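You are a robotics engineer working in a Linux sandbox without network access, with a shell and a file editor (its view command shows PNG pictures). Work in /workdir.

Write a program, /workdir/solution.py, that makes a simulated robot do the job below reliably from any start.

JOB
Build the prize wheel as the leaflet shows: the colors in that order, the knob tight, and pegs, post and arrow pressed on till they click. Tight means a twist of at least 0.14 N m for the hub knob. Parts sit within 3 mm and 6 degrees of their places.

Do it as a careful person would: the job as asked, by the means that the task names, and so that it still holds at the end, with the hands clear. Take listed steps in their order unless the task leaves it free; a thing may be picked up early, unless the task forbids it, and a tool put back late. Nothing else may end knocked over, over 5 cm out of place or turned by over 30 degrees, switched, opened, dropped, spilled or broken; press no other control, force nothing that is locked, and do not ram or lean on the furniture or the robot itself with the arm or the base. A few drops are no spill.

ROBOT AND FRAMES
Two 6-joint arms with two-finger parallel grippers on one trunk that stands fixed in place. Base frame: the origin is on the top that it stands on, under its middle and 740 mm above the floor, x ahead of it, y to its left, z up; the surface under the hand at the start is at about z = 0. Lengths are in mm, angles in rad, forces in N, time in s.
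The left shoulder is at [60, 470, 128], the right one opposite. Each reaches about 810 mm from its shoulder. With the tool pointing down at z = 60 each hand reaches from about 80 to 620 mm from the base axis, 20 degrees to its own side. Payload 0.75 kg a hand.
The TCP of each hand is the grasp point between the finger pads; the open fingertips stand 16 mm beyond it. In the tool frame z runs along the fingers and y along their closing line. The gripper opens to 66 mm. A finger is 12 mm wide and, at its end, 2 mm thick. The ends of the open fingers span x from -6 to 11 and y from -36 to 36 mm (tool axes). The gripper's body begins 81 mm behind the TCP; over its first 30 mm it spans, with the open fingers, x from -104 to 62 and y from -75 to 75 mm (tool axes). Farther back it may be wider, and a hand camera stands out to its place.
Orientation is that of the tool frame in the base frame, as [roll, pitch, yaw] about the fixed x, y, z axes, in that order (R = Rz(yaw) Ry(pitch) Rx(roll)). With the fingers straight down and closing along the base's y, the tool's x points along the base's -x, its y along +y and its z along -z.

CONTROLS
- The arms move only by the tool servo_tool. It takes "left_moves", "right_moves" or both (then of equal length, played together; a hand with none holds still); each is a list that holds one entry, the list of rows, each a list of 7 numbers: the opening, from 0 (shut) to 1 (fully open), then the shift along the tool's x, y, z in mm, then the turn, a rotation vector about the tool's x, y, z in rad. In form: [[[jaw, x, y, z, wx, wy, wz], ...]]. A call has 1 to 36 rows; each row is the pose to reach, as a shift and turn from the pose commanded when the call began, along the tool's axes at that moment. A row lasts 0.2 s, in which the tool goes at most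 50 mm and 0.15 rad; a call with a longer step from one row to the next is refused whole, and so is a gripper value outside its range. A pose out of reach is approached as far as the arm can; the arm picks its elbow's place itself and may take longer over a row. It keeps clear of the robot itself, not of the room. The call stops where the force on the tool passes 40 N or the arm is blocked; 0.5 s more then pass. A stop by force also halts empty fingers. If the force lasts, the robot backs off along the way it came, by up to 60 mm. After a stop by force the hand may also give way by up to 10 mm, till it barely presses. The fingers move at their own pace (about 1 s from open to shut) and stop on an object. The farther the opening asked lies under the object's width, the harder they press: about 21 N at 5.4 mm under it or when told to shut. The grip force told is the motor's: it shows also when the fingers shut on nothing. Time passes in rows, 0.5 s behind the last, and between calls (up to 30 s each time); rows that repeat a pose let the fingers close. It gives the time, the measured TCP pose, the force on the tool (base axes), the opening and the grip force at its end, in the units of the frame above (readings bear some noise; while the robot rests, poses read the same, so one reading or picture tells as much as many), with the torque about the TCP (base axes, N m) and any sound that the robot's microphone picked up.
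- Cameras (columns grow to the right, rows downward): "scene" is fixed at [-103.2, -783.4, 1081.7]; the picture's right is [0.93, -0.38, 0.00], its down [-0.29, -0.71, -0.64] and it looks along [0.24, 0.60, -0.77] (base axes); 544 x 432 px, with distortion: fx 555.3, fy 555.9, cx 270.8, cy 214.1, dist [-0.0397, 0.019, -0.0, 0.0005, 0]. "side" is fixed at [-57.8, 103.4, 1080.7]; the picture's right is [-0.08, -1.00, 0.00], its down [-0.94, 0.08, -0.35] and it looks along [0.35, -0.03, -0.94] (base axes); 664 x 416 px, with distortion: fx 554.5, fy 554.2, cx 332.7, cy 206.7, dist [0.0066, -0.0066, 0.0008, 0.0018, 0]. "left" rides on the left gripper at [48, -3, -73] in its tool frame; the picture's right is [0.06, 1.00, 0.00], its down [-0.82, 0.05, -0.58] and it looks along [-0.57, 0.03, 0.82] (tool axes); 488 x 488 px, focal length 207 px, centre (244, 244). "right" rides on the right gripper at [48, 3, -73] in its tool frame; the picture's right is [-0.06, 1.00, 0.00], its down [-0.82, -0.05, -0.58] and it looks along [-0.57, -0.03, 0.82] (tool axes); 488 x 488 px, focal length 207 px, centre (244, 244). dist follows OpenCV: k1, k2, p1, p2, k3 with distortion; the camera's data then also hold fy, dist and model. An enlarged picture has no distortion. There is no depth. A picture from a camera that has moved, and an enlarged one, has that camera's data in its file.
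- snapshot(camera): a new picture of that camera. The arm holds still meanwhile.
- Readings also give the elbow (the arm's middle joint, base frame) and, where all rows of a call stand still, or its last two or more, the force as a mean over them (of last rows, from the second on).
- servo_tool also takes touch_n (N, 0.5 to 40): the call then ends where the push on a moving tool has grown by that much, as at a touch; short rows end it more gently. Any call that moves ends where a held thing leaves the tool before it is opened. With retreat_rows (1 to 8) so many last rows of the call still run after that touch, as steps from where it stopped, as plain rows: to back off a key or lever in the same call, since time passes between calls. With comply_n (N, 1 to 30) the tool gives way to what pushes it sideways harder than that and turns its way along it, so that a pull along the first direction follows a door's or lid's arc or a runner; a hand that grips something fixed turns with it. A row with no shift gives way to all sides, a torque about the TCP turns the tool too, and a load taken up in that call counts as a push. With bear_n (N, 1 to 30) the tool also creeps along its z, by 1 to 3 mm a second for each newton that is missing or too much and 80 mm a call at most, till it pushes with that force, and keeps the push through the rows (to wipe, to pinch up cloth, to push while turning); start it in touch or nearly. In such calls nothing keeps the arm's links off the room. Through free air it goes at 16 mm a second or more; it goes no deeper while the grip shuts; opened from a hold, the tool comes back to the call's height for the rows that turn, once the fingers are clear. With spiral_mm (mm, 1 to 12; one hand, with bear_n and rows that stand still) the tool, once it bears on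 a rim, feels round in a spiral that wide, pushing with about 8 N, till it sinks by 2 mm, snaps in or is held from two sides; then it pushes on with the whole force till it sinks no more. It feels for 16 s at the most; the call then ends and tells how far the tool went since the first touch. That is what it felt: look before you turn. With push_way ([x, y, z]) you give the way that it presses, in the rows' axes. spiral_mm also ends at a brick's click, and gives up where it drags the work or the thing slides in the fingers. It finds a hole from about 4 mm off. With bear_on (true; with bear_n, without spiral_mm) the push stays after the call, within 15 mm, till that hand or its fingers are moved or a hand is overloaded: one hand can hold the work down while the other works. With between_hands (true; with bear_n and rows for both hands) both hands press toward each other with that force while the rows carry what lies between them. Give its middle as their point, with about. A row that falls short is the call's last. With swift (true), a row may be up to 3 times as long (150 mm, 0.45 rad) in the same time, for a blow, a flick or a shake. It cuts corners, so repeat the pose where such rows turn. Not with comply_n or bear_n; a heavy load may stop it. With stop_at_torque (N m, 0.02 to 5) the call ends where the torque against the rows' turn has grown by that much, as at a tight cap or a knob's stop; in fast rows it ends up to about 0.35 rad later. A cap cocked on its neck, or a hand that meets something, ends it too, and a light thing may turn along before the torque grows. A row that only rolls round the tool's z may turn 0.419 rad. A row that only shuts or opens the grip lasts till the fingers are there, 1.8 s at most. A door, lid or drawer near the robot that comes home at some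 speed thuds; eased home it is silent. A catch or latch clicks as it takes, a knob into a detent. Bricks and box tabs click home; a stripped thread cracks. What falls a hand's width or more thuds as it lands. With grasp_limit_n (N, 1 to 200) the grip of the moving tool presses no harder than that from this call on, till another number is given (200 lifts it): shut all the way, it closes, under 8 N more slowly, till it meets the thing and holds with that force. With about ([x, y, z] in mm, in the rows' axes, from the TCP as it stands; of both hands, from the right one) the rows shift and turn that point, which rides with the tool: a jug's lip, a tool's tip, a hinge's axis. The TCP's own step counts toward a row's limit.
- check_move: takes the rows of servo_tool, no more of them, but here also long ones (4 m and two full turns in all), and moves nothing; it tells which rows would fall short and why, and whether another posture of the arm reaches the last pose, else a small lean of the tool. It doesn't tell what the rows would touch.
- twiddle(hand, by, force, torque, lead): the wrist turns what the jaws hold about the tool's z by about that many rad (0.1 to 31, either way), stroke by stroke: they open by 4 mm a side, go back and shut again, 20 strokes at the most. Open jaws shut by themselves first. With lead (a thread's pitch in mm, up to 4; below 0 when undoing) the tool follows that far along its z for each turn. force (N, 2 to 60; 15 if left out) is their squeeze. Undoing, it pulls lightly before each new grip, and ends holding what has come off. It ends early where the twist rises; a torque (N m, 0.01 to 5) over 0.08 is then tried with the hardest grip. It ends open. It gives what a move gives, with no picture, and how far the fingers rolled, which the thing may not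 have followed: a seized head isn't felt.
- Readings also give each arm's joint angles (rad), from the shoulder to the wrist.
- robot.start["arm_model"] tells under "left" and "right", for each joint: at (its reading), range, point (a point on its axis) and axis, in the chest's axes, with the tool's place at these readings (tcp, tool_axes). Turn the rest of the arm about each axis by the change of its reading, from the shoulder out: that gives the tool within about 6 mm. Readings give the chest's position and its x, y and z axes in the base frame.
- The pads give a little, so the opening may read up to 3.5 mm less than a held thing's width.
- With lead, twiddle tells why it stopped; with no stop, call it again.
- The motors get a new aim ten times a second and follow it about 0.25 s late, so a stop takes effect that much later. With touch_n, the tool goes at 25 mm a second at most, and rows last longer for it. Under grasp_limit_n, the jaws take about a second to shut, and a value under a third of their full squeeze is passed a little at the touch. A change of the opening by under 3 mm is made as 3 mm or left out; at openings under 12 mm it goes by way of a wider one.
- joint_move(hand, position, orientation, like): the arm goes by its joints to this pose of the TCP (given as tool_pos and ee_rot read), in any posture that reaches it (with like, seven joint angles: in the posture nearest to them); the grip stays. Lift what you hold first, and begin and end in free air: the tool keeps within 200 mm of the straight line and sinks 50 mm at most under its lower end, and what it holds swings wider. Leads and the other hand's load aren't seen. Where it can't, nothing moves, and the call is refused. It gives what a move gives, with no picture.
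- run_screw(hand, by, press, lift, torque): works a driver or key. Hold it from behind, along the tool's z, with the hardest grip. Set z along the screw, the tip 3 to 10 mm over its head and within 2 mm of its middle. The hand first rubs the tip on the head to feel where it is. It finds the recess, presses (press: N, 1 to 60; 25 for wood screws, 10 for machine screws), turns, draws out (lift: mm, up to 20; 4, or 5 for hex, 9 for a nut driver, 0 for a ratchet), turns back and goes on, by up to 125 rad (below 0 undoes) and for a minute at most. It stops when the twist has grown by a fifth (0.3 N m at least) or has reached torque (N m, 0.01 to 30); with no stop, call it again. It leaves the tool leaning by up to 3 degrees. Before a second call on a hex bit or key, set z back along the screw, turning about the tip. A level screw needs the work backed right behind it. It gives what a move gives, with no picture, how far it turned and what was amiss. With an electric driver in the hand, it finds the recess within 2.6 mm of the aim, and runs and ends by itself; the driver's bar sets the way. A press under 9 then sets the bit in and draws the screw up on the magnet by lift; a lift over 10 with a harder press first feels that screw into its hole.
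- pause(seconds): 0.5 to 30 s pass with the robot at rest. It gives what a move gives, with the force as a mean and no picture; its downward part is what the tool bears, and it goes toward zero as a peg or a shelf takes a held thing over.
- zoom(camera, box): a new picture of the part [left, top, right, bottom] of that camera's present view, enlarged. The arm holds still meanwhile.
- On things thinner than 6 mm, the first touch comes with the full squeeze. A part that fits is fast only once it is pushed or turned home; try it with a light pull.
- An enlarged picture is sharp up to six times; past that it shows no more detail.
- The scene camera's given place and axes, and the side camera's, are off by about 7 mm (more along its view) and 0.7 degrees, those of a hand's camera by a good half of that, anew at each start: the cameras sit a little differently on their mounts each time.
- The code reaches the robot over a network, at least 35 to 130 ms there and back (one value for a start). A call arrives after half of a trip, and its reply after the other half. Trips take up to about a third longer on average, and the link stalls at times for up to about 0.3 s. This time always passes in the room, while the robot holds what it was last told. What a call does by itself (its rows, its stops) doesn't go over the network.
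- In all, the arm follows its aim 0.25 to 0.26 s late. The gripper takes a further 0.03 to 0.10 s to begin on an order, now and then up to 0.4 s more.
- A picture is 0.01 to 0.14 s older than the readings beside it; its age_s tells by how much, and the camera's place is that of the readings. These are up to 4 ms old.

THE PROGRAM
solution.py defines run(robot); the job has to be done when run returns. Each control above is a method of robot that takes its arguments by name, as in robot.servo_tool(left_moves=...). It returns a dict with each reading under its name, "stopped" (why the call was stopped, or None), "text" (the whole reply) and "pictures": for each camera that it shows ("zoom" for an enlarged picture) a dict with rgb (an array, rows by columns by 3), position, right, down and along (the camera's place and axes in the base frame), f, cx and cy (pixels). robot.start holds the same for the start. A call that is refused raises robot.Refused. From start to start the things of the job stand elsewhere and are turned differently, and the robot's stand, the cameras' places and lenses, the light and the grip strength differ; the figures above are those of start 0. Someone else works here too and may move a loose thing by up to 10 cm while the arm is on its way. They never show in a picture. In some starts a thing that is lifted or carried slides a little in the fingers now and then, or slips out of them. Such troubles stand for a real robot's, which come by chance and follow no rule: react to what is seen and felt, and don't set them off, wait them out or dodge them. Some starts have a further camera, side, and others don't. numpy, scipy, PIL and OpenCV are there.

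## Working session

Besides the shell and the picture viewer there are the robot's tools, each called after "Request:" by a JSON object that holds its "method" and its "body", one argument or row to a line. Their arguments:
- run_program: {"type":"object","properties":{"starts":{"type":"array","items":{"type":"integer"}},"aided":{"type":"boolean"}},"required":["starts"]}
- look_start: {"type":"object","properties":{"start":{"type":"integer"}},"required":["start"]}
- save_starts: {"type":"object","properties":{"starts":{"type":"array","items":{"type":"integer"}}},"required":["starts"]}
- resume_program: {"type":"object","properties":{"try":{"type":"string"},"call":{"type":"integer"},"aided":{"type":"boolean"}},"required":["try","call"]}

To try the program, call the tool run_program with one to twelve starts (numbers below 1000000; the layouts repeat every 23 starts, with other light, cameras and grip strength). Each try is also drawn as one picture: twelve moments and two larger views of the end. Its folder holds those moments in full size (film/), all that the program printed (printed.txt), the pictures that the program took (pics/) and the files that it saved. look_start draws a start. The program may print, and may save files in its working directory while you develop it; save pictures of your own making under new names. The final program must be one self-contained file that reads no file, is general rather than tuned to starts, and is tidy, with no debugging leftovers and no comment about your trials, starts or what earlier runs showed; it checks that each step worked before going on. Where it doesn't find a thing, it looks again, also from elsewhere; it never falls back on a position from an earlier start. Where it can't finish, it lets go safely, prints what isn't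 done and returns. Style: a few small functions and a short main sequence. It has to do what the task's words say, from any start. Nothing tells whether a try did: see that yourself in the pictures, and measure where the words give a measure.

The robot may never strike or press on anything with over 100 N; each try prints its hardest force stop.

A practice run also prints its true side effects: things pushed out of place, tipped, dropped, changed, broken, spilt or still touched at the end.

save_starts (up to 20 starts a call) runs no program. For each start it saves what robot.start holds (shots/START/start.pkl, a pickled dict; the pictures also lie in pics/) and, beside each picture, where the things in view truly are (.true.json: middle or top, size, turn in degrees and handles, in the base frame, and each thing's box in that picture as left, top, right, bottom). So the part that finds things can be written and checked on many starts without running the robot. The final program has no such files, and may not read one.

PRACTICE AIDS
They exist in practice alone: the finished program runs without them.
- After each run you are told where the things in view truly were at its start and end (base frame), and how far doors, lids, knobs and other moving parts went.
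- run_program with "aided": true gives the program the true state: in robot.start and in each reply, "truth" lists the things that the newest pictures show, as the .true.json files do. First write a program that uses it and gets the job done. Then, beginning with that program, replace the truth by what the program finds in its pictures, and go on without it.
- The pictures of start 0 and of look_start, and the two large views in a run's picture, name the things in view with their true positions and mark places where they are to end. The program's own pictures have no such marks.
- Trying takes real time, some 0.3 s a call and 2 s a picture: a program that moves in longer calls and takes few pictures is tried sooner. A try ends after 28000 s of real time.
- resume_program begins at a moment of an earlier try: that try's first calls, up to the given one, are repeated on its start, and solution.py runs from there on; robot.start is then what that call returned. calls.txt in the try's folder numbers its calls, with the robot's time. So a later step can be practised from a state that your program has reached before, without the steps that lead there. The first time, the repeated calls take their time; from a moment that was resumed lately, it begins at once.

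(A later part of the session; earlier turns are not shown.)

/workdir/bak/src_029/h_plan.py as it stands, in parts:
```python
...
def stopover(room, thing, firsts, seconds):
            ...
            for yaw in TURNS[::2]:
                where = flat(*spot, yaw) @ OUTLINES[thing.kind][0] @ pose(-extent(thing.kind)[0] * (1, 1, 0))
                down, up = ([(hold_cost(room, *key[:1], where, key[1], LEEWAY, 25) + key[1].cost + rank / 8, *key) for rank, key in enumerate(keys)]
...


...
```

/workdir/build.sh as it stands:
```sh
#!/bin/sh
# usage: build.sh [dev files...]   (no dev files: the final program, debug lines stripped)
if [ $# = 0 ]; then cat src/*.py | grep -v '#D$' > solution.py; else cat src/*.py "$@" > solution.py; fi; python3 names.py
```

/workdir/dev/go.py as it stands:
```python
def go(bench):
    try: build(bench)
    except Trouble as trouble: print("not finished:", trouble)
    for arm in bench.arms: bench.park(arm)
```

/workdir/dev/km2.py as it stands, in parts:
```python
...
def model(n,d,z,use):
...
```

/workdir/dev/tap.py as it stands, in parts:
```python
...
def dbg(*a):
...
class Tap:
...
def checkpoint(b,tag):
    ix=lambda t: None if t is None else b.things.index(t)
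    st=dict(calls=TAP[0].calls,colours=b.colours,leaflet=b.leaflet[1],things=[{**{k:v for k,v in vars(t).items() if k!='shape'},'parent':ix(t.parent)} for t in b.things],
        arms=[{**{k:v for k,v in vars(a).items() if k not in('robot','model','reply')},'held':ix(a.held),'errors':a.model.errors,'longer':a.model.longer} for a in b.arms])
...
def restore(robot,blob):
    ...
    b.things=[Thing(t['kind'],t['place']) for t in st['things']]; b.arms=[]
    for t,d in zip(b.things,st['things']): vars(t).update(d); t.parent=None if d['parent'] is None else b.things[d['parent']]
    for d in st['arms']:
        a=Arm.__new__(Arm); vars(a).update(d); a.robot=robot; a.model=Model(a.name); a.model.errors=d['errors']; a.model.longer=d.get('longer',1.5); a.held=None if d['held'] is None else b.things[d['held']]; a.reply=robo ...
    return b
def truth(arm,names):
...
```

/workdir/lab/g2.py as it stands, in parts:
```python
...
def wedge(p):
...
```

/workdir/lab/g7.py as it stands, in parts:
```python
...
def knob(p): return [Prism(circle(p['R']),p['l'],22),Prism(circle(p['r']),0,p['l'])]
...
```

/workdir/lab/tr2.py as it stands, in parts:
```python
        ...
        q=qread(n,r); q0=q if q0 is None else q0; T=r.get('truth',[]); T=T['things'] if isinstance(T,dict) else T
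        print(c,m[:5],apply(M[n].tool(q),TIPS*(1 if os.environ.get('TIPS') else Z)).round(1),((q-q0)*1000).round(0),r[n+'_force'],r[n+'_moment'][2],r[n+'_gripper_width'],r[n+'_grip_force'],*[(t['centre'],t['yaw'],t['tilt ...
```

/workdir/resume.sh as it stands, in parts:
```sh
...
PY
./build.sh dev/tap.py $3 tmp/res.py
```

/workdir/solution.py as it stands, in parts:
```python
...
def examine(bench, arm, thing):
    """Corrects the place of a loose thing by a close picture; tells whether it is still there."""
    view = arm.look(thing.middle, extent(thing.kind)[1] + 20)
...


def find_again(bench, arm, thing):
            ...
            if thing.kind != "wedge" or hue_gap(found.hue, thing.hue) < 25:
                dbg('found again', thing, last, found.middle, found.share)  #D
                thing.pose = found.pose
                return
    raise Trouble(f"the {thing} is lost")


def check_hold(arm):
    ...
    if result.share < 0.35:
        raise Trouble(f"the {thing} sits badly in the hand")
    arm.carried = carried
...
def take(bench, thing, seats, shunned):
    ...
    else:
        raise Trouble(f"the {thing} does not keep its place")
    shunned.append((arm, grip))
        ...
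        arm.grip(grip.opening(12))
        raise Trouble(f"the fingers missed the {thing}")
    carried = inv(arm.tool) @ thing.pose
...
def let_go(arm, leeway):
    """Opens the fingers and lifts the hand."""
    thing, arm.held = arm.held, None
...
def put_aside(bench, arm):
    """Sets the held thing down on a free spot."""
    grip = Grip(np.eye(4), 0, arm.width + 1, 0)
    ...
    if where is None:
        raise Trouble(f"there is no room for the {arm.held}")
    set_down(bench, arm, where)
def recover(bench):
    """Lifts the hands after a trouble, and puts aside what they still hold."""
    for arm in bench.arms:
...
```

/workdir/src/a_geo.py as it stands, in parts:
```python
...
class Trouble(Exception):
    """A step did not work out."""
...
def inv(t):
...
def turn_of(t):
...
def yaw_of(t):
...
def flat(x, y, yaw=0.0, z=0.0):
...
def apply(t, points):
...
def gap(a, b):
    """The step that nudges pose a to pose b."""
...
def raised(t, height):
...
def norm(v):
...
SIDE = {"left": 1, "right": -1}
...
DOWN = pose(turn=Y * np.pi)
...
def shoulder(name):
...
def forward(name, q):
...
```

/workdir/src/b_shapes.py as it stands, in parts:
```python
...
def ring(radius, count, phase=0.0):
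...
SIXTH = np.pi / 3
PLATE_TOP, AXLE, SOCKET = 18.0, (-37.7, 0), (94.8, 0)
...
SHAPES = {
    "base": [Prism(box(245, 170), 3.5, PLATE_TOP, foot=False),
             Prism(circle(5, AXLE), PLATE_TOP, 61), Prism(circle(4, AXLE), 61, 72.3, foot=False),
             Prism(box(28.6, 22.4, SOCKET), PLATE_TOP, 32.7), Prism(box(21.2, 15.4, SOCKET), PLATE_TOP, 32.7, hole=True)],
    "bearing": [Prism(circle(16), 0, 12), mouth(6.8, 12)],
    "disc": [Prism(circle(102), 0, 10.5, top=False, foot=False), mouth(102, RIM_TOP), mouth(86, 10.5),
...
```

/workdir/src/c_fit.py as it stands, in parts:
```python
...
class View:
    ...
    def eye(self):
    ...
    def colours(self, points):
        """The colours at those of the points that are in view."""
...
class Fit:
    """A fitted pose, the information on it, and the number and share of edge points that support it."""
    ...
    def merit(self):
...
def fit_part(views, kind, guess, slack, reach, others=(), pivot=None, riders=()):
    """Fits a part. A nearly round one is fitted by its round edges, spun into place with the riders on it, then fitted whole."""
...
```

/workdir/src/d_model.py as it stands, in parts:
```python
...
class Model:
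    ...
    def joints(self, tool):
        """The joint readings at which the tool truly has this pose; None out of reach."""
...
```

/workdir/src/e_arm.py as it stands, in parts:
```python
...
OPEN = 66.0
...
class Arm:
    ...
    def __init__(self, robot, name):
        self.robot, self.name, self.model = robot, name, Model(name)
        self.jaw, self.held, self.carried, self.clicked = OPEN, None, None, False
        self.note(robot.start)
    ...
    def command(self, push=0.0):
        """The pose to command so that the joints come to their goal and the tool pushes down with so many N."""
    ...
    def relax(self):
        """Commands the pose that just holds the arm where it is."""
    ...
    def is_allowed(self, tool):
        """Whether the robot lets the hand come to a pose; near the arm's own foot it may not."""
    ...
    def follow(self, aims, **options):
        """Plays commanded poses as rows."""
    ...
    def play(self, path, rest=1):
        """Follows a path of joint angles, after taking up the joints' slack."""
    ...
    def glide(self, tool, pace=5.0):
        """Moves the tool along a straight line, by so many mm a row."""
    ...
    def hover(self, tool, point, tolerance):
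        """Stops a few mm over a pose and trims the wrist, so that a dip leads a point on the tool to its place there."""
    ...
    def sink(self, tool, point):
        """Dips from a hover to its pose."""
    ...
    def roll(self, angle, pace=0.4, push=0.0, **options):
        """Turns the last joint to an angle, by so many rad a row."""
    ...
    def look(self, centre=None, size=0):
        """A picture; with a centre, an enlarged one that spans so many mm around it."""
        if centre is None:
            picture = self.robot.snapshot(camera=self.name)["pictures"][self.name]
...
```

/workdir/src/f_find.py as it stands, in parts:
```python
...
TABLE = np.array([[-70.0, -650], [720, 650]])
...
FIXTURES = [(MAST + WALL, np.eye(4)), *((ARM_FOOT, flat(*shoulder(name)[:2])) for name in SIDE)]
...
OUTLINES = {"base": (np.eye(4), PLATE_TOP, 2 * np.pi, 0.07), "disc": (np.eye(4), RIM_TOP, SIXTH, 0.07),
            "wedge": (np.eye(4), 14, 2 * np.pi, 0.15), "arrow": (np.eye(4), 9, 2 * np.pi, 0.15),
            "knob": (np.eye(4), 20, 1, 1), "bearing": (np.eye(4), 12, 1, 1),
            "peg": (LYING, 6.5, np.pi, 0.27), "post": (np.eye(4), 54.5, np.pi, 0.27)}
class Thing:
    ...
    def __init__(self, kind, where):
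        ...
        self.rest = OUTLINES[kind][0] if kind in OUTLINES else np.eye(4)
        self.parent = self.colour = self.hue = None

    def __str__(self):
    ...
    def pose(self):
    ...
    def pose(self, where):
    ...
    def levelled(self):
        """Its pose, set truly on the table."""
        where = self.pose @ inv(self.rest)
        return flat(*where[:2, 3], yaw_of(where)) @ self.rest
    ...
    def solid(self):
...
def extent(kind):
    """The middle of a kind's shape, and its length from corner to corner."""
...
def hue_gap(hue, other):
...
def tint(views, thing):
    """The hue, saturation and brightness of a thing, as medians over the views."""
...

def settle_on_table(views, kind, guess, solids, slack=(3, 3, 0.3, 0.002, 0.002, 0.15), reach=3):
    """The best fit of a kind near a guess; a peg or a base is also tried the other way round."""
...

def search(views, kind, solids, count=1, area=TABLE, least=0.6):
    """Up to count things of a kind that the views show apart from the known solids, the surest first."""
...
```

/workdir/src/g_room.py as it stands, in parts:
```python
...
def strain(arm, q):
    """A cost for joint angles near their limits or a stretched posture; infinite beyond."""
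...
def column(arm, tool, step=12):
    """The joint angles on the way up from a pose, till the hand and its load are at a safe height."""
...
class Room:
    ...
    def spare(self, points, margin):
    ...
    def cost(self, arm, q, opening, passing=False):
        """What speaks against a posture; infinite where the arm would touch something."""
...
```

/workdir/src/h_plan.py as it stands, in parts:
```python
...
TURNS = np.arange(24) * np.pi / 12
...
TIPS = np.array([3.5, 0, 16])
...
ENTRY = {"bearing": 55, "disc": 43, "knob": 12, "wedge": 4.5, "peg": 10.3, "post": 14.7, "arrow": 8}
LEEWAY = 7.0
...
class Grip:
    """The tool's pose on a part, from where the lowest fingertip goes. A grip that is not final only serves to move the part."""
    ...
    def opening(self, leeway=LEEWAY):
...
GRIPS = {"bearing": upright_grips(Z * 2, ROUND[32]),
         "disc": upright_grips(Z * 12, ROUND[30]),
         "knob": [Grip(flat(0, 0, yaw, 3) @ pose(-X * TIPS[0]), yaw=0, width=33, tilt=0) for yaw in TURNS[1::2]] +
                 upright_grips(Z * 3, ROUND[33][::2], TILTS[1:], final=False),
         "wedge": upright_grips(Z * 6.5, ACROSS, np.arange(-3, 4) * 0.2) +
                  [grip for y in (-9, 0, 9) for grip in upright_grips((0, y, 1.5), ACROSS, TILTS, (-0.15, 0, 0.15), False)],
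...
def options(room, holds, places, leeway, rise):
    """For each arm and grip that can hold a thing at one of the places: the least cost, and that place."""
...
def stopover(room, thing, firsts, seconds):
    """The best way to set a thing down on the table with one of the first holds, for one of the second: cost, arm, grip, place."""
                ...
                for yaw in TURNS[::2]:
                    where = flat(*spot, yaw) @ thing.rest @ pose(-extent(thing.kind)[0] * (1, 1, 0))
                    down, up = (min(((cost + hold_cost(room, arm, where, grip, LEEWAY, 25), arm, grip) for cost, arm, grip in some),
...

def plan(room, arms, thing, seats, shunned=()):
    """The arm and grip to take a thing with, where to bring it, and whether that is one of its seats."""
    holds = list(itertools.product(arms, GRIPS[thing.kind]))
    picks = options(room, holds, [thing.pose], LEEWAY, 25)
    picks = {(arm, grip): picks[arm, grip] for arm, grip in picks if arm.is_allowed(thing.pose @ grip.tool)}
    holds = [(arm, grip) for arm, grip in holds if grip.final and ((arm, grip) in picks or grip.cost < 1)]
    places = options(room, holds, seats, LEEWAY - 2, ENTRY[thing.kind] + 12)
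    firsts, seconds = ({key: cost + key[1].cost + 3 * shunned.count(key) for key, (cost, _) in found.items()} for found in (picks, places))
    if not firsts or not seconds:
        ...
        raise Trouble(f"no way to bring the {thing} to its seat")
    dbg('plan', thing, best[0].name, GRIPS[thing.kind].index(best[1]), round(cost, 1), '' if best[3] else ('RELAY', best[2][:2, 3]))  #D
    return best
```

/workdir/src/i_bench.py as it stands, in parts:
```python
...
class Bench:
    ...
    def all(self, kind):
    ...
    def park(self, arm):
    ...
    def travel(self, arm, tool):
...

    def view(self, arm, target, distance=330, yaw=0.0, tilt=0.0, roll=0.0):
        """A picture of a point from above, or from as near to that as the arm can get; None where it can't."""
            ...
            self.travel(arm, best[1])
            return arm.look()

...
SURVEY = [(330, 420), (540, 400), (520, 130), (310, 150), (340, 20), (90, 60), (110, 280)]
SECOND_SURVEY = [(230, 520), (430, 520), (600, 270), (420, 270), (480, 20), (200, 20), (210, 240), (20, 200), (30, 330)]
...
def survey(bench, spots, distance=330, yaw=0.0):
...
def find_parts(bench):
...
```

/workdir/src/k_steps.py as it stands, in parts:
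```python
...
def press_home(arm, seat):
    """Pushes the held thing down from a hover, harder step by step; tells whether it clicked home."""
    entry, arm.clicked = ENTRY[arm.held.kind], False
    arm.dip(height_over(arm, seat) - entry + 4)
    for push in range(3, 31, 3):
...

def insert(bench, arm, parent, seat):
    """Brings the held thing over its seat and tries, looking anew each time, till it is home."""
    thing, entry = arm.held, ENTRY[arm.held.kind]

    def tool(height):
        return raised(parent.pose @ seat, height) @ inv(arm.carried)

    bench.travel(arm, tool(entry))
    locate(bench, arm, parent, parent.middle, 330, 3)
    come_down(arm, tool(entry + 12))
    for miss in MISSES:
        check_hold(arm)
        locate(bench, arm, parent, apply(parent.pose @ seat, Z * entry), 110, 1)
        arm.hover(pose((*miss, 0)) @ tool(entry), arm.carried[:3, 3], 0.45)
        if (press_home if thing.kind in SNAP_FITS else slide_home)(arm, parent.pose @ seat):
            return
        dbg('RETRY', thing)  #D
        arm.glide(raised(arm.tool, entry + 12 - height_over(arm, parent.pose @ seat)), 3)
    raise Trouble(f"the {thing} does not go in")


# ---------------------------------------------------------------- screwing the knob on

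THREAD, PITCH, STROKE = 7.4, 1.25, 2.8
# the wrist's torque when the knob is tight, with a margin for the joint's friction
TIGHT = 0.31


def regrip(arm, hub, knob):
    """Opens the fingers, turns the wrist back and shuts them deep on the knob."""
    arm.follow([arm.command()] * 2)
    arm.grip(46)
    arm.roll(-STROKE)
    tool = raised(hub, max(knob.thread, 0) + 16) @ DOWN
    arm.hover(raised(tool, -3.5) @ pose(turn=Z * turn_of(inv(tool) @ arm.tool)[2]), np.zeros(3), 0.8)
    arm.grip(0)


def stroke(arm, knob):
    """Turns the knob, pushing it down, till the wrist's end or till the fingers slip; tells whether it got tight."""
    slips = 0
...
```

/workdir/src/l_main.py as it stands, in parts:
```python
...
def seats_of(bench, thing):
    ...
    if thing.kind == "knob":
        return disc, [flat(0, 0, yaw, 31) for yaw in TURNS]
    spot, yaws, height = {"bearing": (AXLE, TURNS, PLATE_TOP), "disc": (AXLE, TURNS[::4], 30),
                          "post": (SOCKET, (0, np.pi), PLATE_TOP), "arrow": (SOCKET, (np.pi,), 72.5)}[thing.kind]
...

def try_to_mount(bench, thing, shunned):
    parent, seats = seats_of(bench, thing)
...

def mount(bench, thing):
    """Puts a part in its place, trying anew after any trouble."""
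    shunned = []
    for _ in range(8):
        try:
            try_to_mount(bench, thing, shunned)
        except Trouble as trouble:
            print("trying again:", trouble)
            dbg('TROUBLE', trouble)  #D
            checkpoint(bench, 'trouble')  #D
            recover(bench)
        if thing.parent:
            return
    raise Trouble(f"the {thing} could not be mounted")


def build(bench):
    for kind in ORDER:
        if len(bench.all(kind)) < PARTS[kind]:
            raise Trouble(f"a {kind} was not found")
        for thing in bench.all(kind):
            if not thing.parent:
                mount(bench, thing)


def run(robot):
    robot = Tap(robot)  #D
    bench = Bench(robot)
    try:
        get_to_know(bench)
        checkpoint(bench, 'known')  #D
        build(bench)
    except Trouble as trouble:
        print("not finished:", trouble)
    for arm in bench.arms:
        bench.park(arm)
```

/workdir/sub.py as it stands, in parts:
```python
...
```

```bash
cd /workdir; cp -r src bak/src_033
cat lab/v1.py | head -30; python3 - <<'E'
from sub import *
# --- finding
cut('src/f_find.py','def settle_on_table(','def search(','''def shows_hole(views, where):
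    """Whether the dark bore of a peg is seen where this pose has it."""
    bore = apply(where, np.insert(ring(1.6, 8), 2, 0, 1))
    return any((view.colours(bore).max(1) < 30).any() for view in views if apply(inv(where), view.eye)[2] < 0)


def settle(views, kind, guess, solids, slack=(3, 3, 0.3, 0.002, 0.002, 0.15), reach=3):
    """The best fit of a kind near a guess; a base, or a peg or post that lies, is also tried the other way round."""
    middle = apply(guess, extent(kind)[0])
    two_ways = kind == "base" or (kind in ("peg", "post") and guess[2, 2] < 0.5)
    solids = [solid for solid in solids if norm(solid[1][:2, 3] - middle[:2]) < 260]
    results = [fit_part(views, kind, way, slack, reach, solids)
               for way in [guess] + [pose(middle, Z * np.pi) @ pose(-middle) @ guess] * two_ways]
    return max(results, key=lambda result: result.share + 0.1 * shows_hole(views, result.pose) if kind == "peg" else result.merit())


''')
import re,glob
for f in glob.glob('src/*.py')+glob.glob('lab/*.py'):
    s=open(f).read()
    if 'settle_on_table' in s: open(f,'w').write(s.replace('settle_on_table','settle'))
sub('src/f_find.py','''        self.parent = self.colour = self.hue = None
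''','''        self.parent = self.colour = self.hue = self.seat = None
        self.thread, self.troubles, self.shunned, self.missed = 0.0, 0, [], []
''')
sub('src/f_find.py','''        """Its pose, set truly on the table."""
        where''','''        """Its pose, set truly on the table unless it lies on something else."""
        if self.rest is None:
            return self.pose
        where''')
sub('src/e_arm.py','self.jaw, self.held, self.carried, self.clicked = OPEN, None, None, False','''self.jaw, self.clicked = OPEN, False
        self.held = self.grasp = self.carried = None''')
E
```

```text
from lib import *
ims=[]
for run in sys.argv[1:]:
    log=newlog(run); done=set()
    for f in sorted(glob.glob(rundir(run)+'/ck_*.pkl'),key=lambda f:int(f.split('_')[-1][:-4])):
        c=int(f.split('_')[-1][:-4]); b=offline(run,c); new=[i for i,t in enumerate(b.things) if t.parent and i not in done]; done|=set(new)
        if not new or log[c][0]!='zoom': continue
        t=b.things[new[0]]; arm=[a for a in b.arms if a.name==log[c][1]['camera']][0]
        def look(*a):
            v=View(pic(log[c][2]),arm.name,arm.width); v.place(arm.model); return v
        arm.look=look; dbg=lambda *a:None
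        import lib; lib.dbg=dbg
        ok=locate(b,arm,t.parent,t.middle,100,1); v=look()
        r=fit_part([v],t.kind,t.pose,(2,2,2,0.06,0.06,0.05),4,hiders(b,arm,t)); e=gap(np.eye(4),inv(t.pose)@r.pose)
        print(c,t,ok,r.count,'%.2f'%r.share,e[:3].round(1),e[3:].round(3)); ims.append(draw(v,[(t.shape,r.pose,hiders(b,arm,t))],1))
montage(ims[:12],'/workdir/tmp/a.png',4,360)
```

```bash
cd /workdir; cat > src/j_hands.py <<'E'


# ---------------------------------------------------------------- looking closely

DISC_HEIGHT = 30.6


def hiders(bench, thing, *without):
    """The solids that may hide a thing from a camera."""
    others = [solid for solid in bench.solids(thing, *without)[len(FIXTURES):] if norm(solid[1][:2, 3] - thing.middle[:2]) < 220]
    return others + [(arm.held.shape, arm.tool @ arm.carried) for arm in bench.arms if arm.held]


def first_good(results):
    """The first of some fits that is clearly right, or else the best."""
    best = None
    for result in results:
        best = max(best or result, result, key=Fit.merit)
        if best.share > 0.8 or best.total < 10:
            break
    return best


def around(where, distance):
    return [where] + [pose((*shift, 0)) @ where for shift in ring(distance, 6)]


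def examine(bench, arm, thing):
    """Corrects the place of a loose thing by a close picture; tells whether it is still there."""
    view = arm.look(thing.middle, extent(thing.kind)[1] + 20)
    slack = (4, 4, *((1.5, 0.05, 0.05) if thing.rest is None else (0.4, 0.003, 0.003)), 0.001 if thing.kind == "bearing" else 0.2)
    result = first_good(settle([view], thing.kind, guess, hiders(bench, thing), slack, 5) for guess in around(thing.levelled, 6))
    dbg('examine', thing, result.count, round(result.share, 2), gap(thing.pose, result.pose))  #D
    there = result.share > 0.62 and result.count > 20
    if there:
        thing.pose = result.pose
    return there


def check_hold(arm):
    """Measures how the held thing sits between the fingers. Of what it finds, only a slide along them is kept for the next look."""
    thing, tips = arm.held, arm.tool @ pose(TIPS)
    view = arm.look(apply(arm.tool @ arm.grasp, extent(thing.kind)[0]), extent(thing.kind)[1] + 14)
    slides = [np.eye(4)] + [pose((x, 0, z), Y * turn) for turn in (0, 0.2, -0.2, 0.45, -0.45) for x, z in [(0, 0), *ring(6, 4)]][1:]
    result = first_good(fit_part([view], thing.kind, tips @ slide @ pose(-TIPS) @ arm.grasp, (2.5, 0.6, 2.5, 0.01, 0.12, 0.04), 4, pivot=tips)
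                        for slide in slides)
    carried = arm.model.mount @ inv(view.camera) @ result.pose
    dbg('hold', thing, result.count, round(result.share, 2), gap(arm.carried, carried), arm.width)  #D
    if result.share < 0.55:
        raise Trouble(f"the {thing} sits badly in the hand")
    slide = pose(-TIPS) @ carried @ inv(arm.grasp) @ pose(TIPS)
    arm.carried, arm.grasp = carried, pose(TIPS + slide[:3, 3] * (1, 0, 1), turn_of(slide) * Y) @ pose(-TIPS) @ arm.grasp


def locate(bench, views, thing, slack):
    """Corrects the place of the base or the mounted disc; tells whether the views show it there."""
    base = bench.all("base")[0]
    base.pose = base.levelled
    if thing.parent:
        thing.place = flat(*AXLE, yaw_of(thing.place), DISC_HEIGHT)
    riders = [rider for rider in bench.things if rider.parent is thing]
    slacks, solids = (slack, slack, 0.7, 0.005, 0.005, 0.01 * slack), [(rider.shape, rider.place) for rider in riders]
    result = first_good(fit_part(views, thing.kind, guess, slacks, 2 + 1.5 * slack, hiders(bench, thing, *riders), riders=solids)
                        for guess in around(thing.pose, 4 * slack))
    dbg('locate', thing, result.count, round(result.share, 2), gap(thing.pose, result.pose))  #D
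    there = result.share > 0.55 and result.count > 20
    if there:
        base.pose = pose(gap(thing.pose, result.pose)[:3]) @ base.pose
        thing.pose = result.pose
    return there


def check_seat(bench, views, thing):
    """Counts a part as mounted if the views show it on the seat that it was brought to, and as loose if not."""
    parent, seat = thing.seat
    thing.parent, thing.place = parent, raised(seat, thing.thread)
    result = first_good(fit_part(views, thing.kind, guess, (2, 2, 2, 0.06, 0.06, 0.05), 4, hiders(bench, thing))
                        for guess in [raised(thing.pose, 4)] + around(thing.pose, 5))
    off = gap(np.eye(4), inv(thing.pose) @ result.pose)
    dbg('seat', thing, result.count, round(result.share, 2), off)  #D
    if thing.kind == "knob" and result.share > 0.6 and norm(off[:2]) < 3:
        thing.thread = max(thing.thread + off[2] * (abs(off[2]) > 1.5), 0)
    elif result.share < 0.6 or norm(off[:2]) > 2.6 or off[2] > 1.6 or norm(off[3:5]) > 0.09:
        where = result.pose if result.share > 0.6 else thing.pose
        thing.parent, thing.place, thing.rest = None, where, None
    elif thing.kind == "disc":
        thing.pose = result.pose
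    return thing.parent is not None


# ---------------------------------------------------------------- looking for what is not where it was

def find_again(bench, arm, thing):
    """Looks for a thing first nearby and then all over the table."""
    last, views = thing.middle * (1, 1, 0), []
    thing.missed.append(thing.middle)
    area = np.clip([last[:2] - 240, last[:2] + 240], *TABLE)
    looks = [(arm, last, 300, yaw) for yaw in (0, 1.4, -1.4)]
    looks += [(other, (x, y * SIDE[other.name], 0), 300) for other in bench.arms for x, y in SURVEY + SECOND_SURVEY]
    for count, look in enumerate(looks):
        views += filter(None, [bench.view(*look)])
        riders = [rider for rider in bench.things if rider.parent is thing]
        solids = bench.solids(thing, *riders) + [(SHAPES["leaflet"], bench.leaflet[1])]
        for found in search(views[-3:], thing.kind, solids, 2, area if count < 3 else TABLE, 0.8 if count < 2 else 0.7):
            fresh = found.share > 0.88 or all(norm(found.middle - spot) > 4 for spot in thing.missed)
            if fresh and (thing.kind != "wedge" or hue_gap(found.hue, thing.hue) < 20):
                dbg('found again', thing, last, found.middle, found.share)  #D
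                thing.pose, thing.rest = found.pose, found.rest
                return
    raise Trouble(f"the {thing} is lost")


def match_colours(views, disc, wedges):
    """Counts the disc's turn in whole pockets by the colours of the wedges on it."""
    def miss(place):
        disc.place = place
        return sum(min(hue_gap(hue, wedge.hue) + 40 * (saturation < 0.3), 40) for wedge in wedges for hue, saturation, _ in [tint(views, wedge)])

    disc.place = min([disc.place @ flat(0, 0, k * SIXTH) for k in range(6)], key=miss)


def look_over(bench, parts):
    """Finds the wheel anew with an empty hand, and checks the seats of these parts."""
    base, disc = bench.all("base")[0], bench.all("disc")[0]
    hub = apply(base.pose, (*AXLE, 0))
    arm = min(bench.arms, key=lambda arm: norm(hub - shoulder(arm.name)))
    views = [arm.look(hub + Z * 30, 300) for angles in ANGLES[1::3] + ANGLES[:1] if bench.view(arm, hub + Z * 30, 240, *angles)]
    seen = disc.parent and locate(bench, views, disc, 3)
    if not locate(bench, views, base, 3) and not seen:
        return find_again(bench, arm, base)
    if seen:
        locate(bench, views, disc, 1)
        match_colours(views, disc, [wedge for wedge in bench.all("wedge") if wedge.parent])
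    for part in parts:
        if part.seat:
            check_seat(bench, views, part)


# ---------------------------------------------------------------- taking and placing

def come_down(arm, tool):
    arm.play(column(arm, tool, 10)[::-1] + [arm.model.joints(tool)])


def go_up(arm):
    arm.play(column(arm, arm.model.tool(arm.goal), 8))


def moved(before, after):
    step = gap(before, after)
    return norm(step[:3]) > 5 or norm(step[3:]) > 0.2


def approach(bench, thing, seats):
    """Brings an open hand close over a thing, following it if it has moved; returns the plan for it."""
    for _ in range(6):
        arm, grip, thing.pose, target, final = plan(bench.room(thing), bench.arms, thing, seats)
        planned, arm.jaw = thing.pose, OPEN
        bench.travel(arm, planned @ grip.tool)
        there = examine(bench, arm, thing)
        if there and not moved(planned, thing.pose):
            arm.grip(grip.opening())
            tool = thing.pose @ grip.tool
            top = max(apply(thing.pose, prism.points)[:, 2].max() for prism in thing.shape)
            come_down(arm, raised(tool, top + 10 - apply(tool, TIPS)[2]))
            there = examine(bench, arm, thing)
            if there and not moved(planned, thing.pose):
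                return arm, grip, target, final
        if not there:
            find_again(bench, arm, thing)
    raise Trouble(f"the {thing} does not keep its place")


def take(arm, thing, grip):
    """Picks a thing up from close over it."""
    thing.shunned.append((arm, grip))
    arm.hover(thing.pose @ grip.tool, TIPS, 0.8)
    arm.sink(thing.pose @ grip.tool, TIPS)
    arm.grip(0)
    dbg('grip', arm.width, arm.reply[arm.name + '_grip_force'])  #D
    if abs(arm.width - grip.width + 1) > 4:
        raise Trouble(f"the fingers missed the {thing}")
    carried = inv(arm.tool) @ thing.pose
    arm.carried = arm.grasp = pose(-Y * (carried @ grip.tool)[1, 3]) @ carried
    arm.held, arm.clicked, thing.seat = thing, False, None
    go_up(arm)
    check_hold(arm)
    thing.shunned.pop()


def let_go(arm, leeway):
    """Opens the fingers and lifts the hand."""
    if arm.held:
        arm.held.pose, arm.held = arm.tool @ arm.carried, None
    arm.grip(max(arm.jaw, arm.width + 2 + leeway))
    go_up(arm)


def set_down(bench, arm, where):
    thing = arm.held
    bench.travel(arm, where @ inv(arm.carried))
    check_hold(arm)
    tool = where @ inv(arm.carried)
    come_down(arm, raised(tool, 8))
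    arm.glide(raised(tool, -1.5), 2.5)
    thing.rest = OUTLINES[thing.kind][0]
    let_go(arm, 10)
    thing.pose = where


def put_aside(bench, arm):
    """Sets the held thing down on a free spot."""
    grip = Grip(np.eye(4), 0, arm.width + 1, 0)
    grip.tool = inv(arm.carried)
    where = stopover(bench.room(), arm.held, {(arm, grip): 0}, {(arm, grip): 0})[3]
    if where is None:
        raise Trouble(f"there is no room for the {arm.held}")
    set_down(bench, arm, where)


def free_hands(bench):
    """Lifts the hands after a trouble, and puts aside what they still hold."""
    for arm in bench.arms:
        arm.relax()
        if arm.held and arm.width > min(grip.width for grip in GRIPS[arm.held.kind]) - 5:
            go_up(arm)
            put_aside(bench, arm)
        else:
            let_go(arm, 4)
E
python3 - <<'E'
from sub import *
sub('src/h_plan.py','''def plan(room, arms, thing, seats, shunned=()):
    """The arm and grip to take a thing with, where to bring it, and whether that is one of its seats."""
    holds = list(itertools.product(arms, GRIPS[thing.kind]))
    picks = options(room, holds, [thing.pose], LEEWAY, 25)
    picks = {(arm, grip): picks[arm, grip] for arm, grip in picks if arm.is_allowed(thing.pose @ grip.tool)}
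''','''def plan(room, arms, thing, seats):
    """The arm and grip to take a thing with, its pose for that, where to bring it, and whether that is one of its seats."""
    holds = list(itertools.product(arms, GRIPS[thing.kind]))
    spins = TURNS[::2] if thing.kind == "peg" and thing.pose[2, 2] > 0.9 else [0]
    picks = options(room, holds, [thing.pose @ flat(0, 0, spin) for spin in spins], LEEWAY, 25)
    picks = {(arm, grip): pick for (arm, grip), pick in picks.items() if arm.is_allowed(pick[1] @ grip.tool)}
''')
sub('src/h_plan.py','3 * shunned.count(key)','3 * thing.shunned.count(key)')
sub('src/h_plan.py','''    dbg('plan', thing, best[0].name, GRIPS[thing.kind].index(best[1]), round(cost, 1), '' if best[3] else ('RELAY', best[2][:2, 3]))  #D
    return best''','''    dbg('plan', thing, best[0].name, GRIPS[thing.kind].index(best[1]), round(cost, 1), '' if best[3] else ('RELAY', best[2][:2, 3]))  #D
    arm, grip, target, final = best
    return arm, grip, picks[arm, grip][1], target, final''')
sub('src/h_plan.py','flat(*spot, yaw) @ thing.rest @','flat(*spot, yaw) @ OUTLINES[thing.kind][0] @')
cut('src/k_steps.py','def insert(',None,'''def insert(bench, arm, parent, seat):
    """Brings the held thing over its seat and tries, looking anew each time, till it is home."""
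    thing, entry, room = arm.held, ENTRY[arm.held.kind], bench.room()

    def tool(height):
        return raised(parent.pose @ seat, height) @ inv(arm.carried)

    bench.travel(arm, tool(entry))
    check_hold(arm)
    if not locate(bench, [arm.look(parent.middle, 330)], parent, 3) and thing.kind != "disc":
        raise Trouble(f"the {parent} is not where it was")
    come_down(arm, tool(entry + 12))
    for miss in MISSES:
        check_hold(arm)
        locate(bench, [arm.look(apply(parent.pose @ seat, Z * entry), 110)], parent, 1)
        if bench.room().cost(arm, arm.model.joints(tool(2.5)), arm.width) == np.inf:
            raise Trouble(f"the {thing} has slid too far in the hand")
        arm.hover(pose((*miss, 0)) @ tool(entry), arm.carried[:3, 3], 0.45)
        if (press_home if thing.kind in SNAP_FITS else slide_home)(arm, parent.pose @ seat):
            return
        dbg('RETRY', thing)  #D
        arm.glide(raised(arm.tool, entry + 12 - height_over(arm, parent.pose @ seat)), 3)
    raise Trouble(f"the {thing} does not go in")


# ---------------------------------------------------------------- screwing the knob on

THREAD, PITCH, STROKE = 7.4, 1.25, 2.8
# the wrist's torque when the knob is tight, with a margin for the joint's friction
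TIGHT = 0.31


def knob_hold(arm, knob):
    """The tool's pose deep on the mounted knob, with the wrist turned back; None out of reach."""
    place = apply(knob.parent.pose @ knob.seat[1], Z * (max(knob.thread, 0) + 16))
    q = arm.model.joints(pose(place) @ DOWN)
    return None if strain(arm, q) == np.inf else arm.model.tool(np.r_[q[:5], -STROKE])


def regrip(arm, knob):
    """Opens the fingers, turns the wrist back and shuts them on the knob."""
    arm.follow([arm.command()] * 2)
    arm.grip(46)
    arm.roll(-STROKE)
    arm.hover(raised(knob_hold(arm, knob), -3.5), np.zeros(3), 0.8)
    arm.grip(0)


def stroke(arm, knob):
    """Turns the knob, pushing it down, till the wrist's end or till the fingers slip; tells whether it got tight."""
    slips = 0
    while arm.goal[5] < STROKE - 0.05 and slips < 3:
        if arm.width < 28:
            raise Trouble("the knob slipped out of the fingers")
        step = min(1.4 if knob.thread > 1.2 else 0.15, STROKE - arm.goal[5])
        arm.roll(arm.goal[5] + step, 0.3, push=7)
        knob.thread -= PITCH * step / (2 * np.pi)
        twist = -forward(arm.name, arm.q)[:3, 2] @ arm.reply[arm.name + "_moment"]
        dbg('  roll', knob.thread, twist, arm.width, arm.tool[:3, 3]) if twist > 0.12 or arm.goal[5] > STROKE - 0.05 else 0  #D
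        if twist > TIGHT:
            return True
        slips += twist > 0.17
    return False


def tighten(bench, knob):
    """Runs the knob down its thread, stroke by stroke, till it is tight and a look shows it down on the hub."""
    arms = [arm for arm in bench.arms if knob_hold(arm, knob) is not None]
    if not arms:
        raise Trouble("the knob is out of reach")
    arm = min(arms, key=lambda arm: strain(arm, arm.model.joints(knob_hold(arm, knob))))
    arm.jaw = 46
    bench.travel(arm, knob_hold(arm, knob))
    locate(bench, [arm.look(knob.middle, 330)], knob.parent, 3)
    come_down(arm, raised(knob_hold(arm, knob), 4))
    for _ in range(14):
        regrip(arm, knob)
        if stroke(arm, knob):
            break
    else:
        raise Trouble("the knob does not get tight")
    arm.relax()
    let_go(arm, 10)
    knob.thread = 0
    confirm(bench, arm, knob)
    knob.done = knob.thread == 0
''')
sub('src/k_steps.py','''    thing, entry, room = arm.held, ENTRY[arm.held.kind], bench.room()
''','''    thing, entry = arm.held, ENTRY[arm.held.kind]
''')
sub('src/k_steps.py','''    entry, arm.clicked = ENTRY[arm.held.kind], False
''','''    entry = ENTRY[arm.held.kind]
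''')
sub('src/k_steps.py','''

# ---------------------------------------------------------------- screwing the knob on
''','''

def confirm(bench, arm, thing):
    """Checks by a picture that a part that was let go is on its seat."""
    parent, seat = thing.seat
    views = [arm.look(apply(parent.pose @ seat, extent(thing.kind)[0]), extent(thing.kind)[1] + 60)]
    thing.parent, thing.place = parent, raised(seat, thing.thread)
    locate(bench, views, parent, 1)
    if not check_seat(bench, views, thing):
        raise Trouble(f"the {thing} is not on its seat")


# ---------------------------------------------------------------- screwing the knob on
''')
sub('src/f_find.py','''        self.thread, self.troubles, self.shunned, self.missed = 0.0, 0, [], []
''','''        self.thread, self.tight, self.troubles, self.shunned, self.missed = 0.0, False, 0, [], []
''')
sub('src/k_steps.py','knob.done = knob.thread == 0','knob.tight = knob.thread == 0')
cut('src/l_main.py','def try_to_mount(',None,'''def mount(bench, thing):
    """Puts a part on its seat, or else where a hand can take it better."""
    parent, seats = seats_of(bench, thing)
    arm, grip, target, final = approach(bench, thing, [parent.pose @ seat for seat in seats])
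    take(arm, thing, grip)
    if not final:
        return set_down(bench, arm, target)
    seat = inv(parent.pose) @ target
    thing.seat, thing.thread = (parent, pocket(bench, thing) if thing.kind == "wedge" else seat), THREAD * (thing.kind == "knob")
    try:
        insert(bench, arm, parent, seat)
    except Trouble:
        if not arm.clicked:
            raise
    if thing.kind in SNAP_FITS:
        arm.held, (thing.parent, thing.place) = None, thing.seat
    let_go(arm, 4 if thing.kind == "wedge" else 8)
    if thing.kind not in SNAP_FITS:
        confirm(bench, arm, thing)


def next_part(bench):
    """The part whose turn it is; None when all are on."""
    for kind in ORDER:
        for yaw in (0.4, -0.4, 1.2, None):
            if len(bench.all(kind)) == PARTS[kind] and (bench.colours or kind != "wedge"):
                break
            if yaw is None:
                raise Trouble(f"a {kind} was not found" if bench.colours else "the leaflet was not found")
            bench.views = survey(bench, SURVEY + SECOND_SURVEY, 240, yaw)
            find_parts(bench)
        waiting = [thing for thing in bench.all(kind) if not thing.parent or (kind == "knob" and not thing.tight)]
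        if waiting:
            return min(waiting, key=lambda thing: thing.troubles)
    return None


def recover(bench, thing, trouble):
    """Gets ready for another try at a part."""
    print(f"trouble with the {thing}: {trouble}")
    dbg('TROUBLE', trouble)  #D
    checkpoint(bench, 'trouble')  #D
    thing.troubles += 1
    for _ in range(3):
        try:
            free_hands(bench)
            return look_over(bench, [thing] * (thing.kind not in SNAP_FITS))
        except Trouble as further:
            print("and then:", further)
            dbg('FURTHER', further)  #D
    raise trouble


def build(bench):
    for _ in range(80):
        thing = next_part(bench)
        if thing is None:
            look_over(bench, bench.all("wedge"))
            thing = next_part(bench)
        if thing is None or thing.troubles > 7:
            return
        try:
            (tighten if thing.parent else mount)(bench, thing)
            checkpoint(bench, str(thing))  #D
        except Trouble as trouble:
            recover(bench, thing, trouble)


def finish(bench):
    """Brings the hands clear and tells what is not done."""
    for arm in bench.arms:
        try:
            if arm.held:
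                arm.play(column(arm, arm.model.tool(arm.goal))[:1])
                let_go(arm, 8)
            bench.park(arm)
        except Trouble as trouble:
            print(trouble)
    for kind in ORDER:
        count = PARTS[kind] - sum(thing.parent is not None and (kind != "knob" or thing.tight) for thing in bench.all(kind))
        if count:
            print(f"not done: {count} x {kind}")


def run(robot):
    robot = Tap(robot)  #D
    bench = Bench(robot)
    try:
        get_to_know(bench)
        checkpoint(bench, 'known')  #D
        build(bench)
    except Trouble as trouble:
        print("giving up:", trouble)
    finish(bench)
''')
sub('src/l_main.py','"disc": (AXLE, TURNS[::4], 30)','"disc": (AXLE, TURNS[::4], DISC_HEIGHT)')
sub('src/l_main.py','flat(0, 0, yaw, 31)','flat(0, 0, yaw, 30.8)')
open('dev/go.py','w').write('''def go(bench):
    try: build(bench)
    except Trouble as trouble: print("not finished:", trouble)
    finish(bench)
''')
sub('dev/tap.py',"""things=[{**{k:v for k,v in vars(t).items() if k!='shape'},'parent':ix(t.parent)} for t in b.things],""",
"""things=[{**{k:v for k,v in vars(t).items() if k not in('shape','shunned')},'parent':ix(t.parent),'seat':t.seat and (ix(t.seat[0]),t.seat[1])} for t in b.things],""")
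sub('dev/tap.py',"""t.parent=None if d['parent'] is None else b.things[d['parent']]
""","""t.parent=None if d['parent'] is None else b.things[d['parent']]; t.seat=t.seat and (b.things[t.seat[0]],t.seat[1])
    for t in b.things:
        if t.parent and not t.seat: t.seat=t.parent,t.place; t.tight=True; t.thread=0
""")
sub('dev/tap.py',"a.clicked=False;","a.clicked=False; a.grasp=d.get('grasp',a.carried);")
sub('lab/lib.py',"""t.parent=None if d['parent'] is None else b.things[d['parent']]
""","""t.parent=None if d['parent'] is None else b.things[d['parent']]; t.seat=t.seat and (b.things[t.seat[0]],t.seat[1])
""")
E
./build.sh dev/tap.py; python3 names.py -u
```

```text
unused ['run', 'sys', 'traceback', 'restore', 'truth']
```

```bash
cd /workdir; python3 - <<'E'
from sub import *
sub('src/e_arm.py','''        """A picture; with a centre, an enlarged one that spans so many mm around it."""
        if centre is None:''','''        """A picture; with a size, an enlarged one that spans so many mm around a centre."""
        if not size:''')
sub('src/i_bench.py','yaw=0.0, tilt=0.0, roll=0.0):','yaw=0.0, tilt=0.0, roll=0.0, size=0):')
sub('src/i_bench.py','            return arm.look()','            return arm.look(target, size)')
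sub('src/j_hands.py','''    views = [arm.look(hub + Z * 30, 300) for angles in ANGLES[1::3] + ANGLES[:1] if bench.view(arm, hub + Z * 30, 240, *angles)]
''','''    views = list(filter(None, [bench.view(arm, hub + Z * 30, 240, *angles, size=300) for angles in ANGLES[:2] + ANGLES[4:5]]))
''')
sub('src/j_hands.py','thing.kind == "knob" and result.share > 0.6 and','thing.kind == "knob" and result.share > 0.4 and')
sub('src/j_hands.py','''        else:
            let_go(arm, 4)
''','''        else:
            thing = arm.held
            let_go(arm, 4)
            if thing and bench.room(thing).spare(thing.pose[None, :3, 3], 7) > 12:
                thing.rest = OUTLINES[thing.kind][0]
                thing.pose = flat(*thing.pose[:2, 3], yaw_of(thing.pose)) @ thing.rest
            elif thing:
                thing.rest = None
''')
E
./build.sh dev/tap.py
```

```text
(no output)
```

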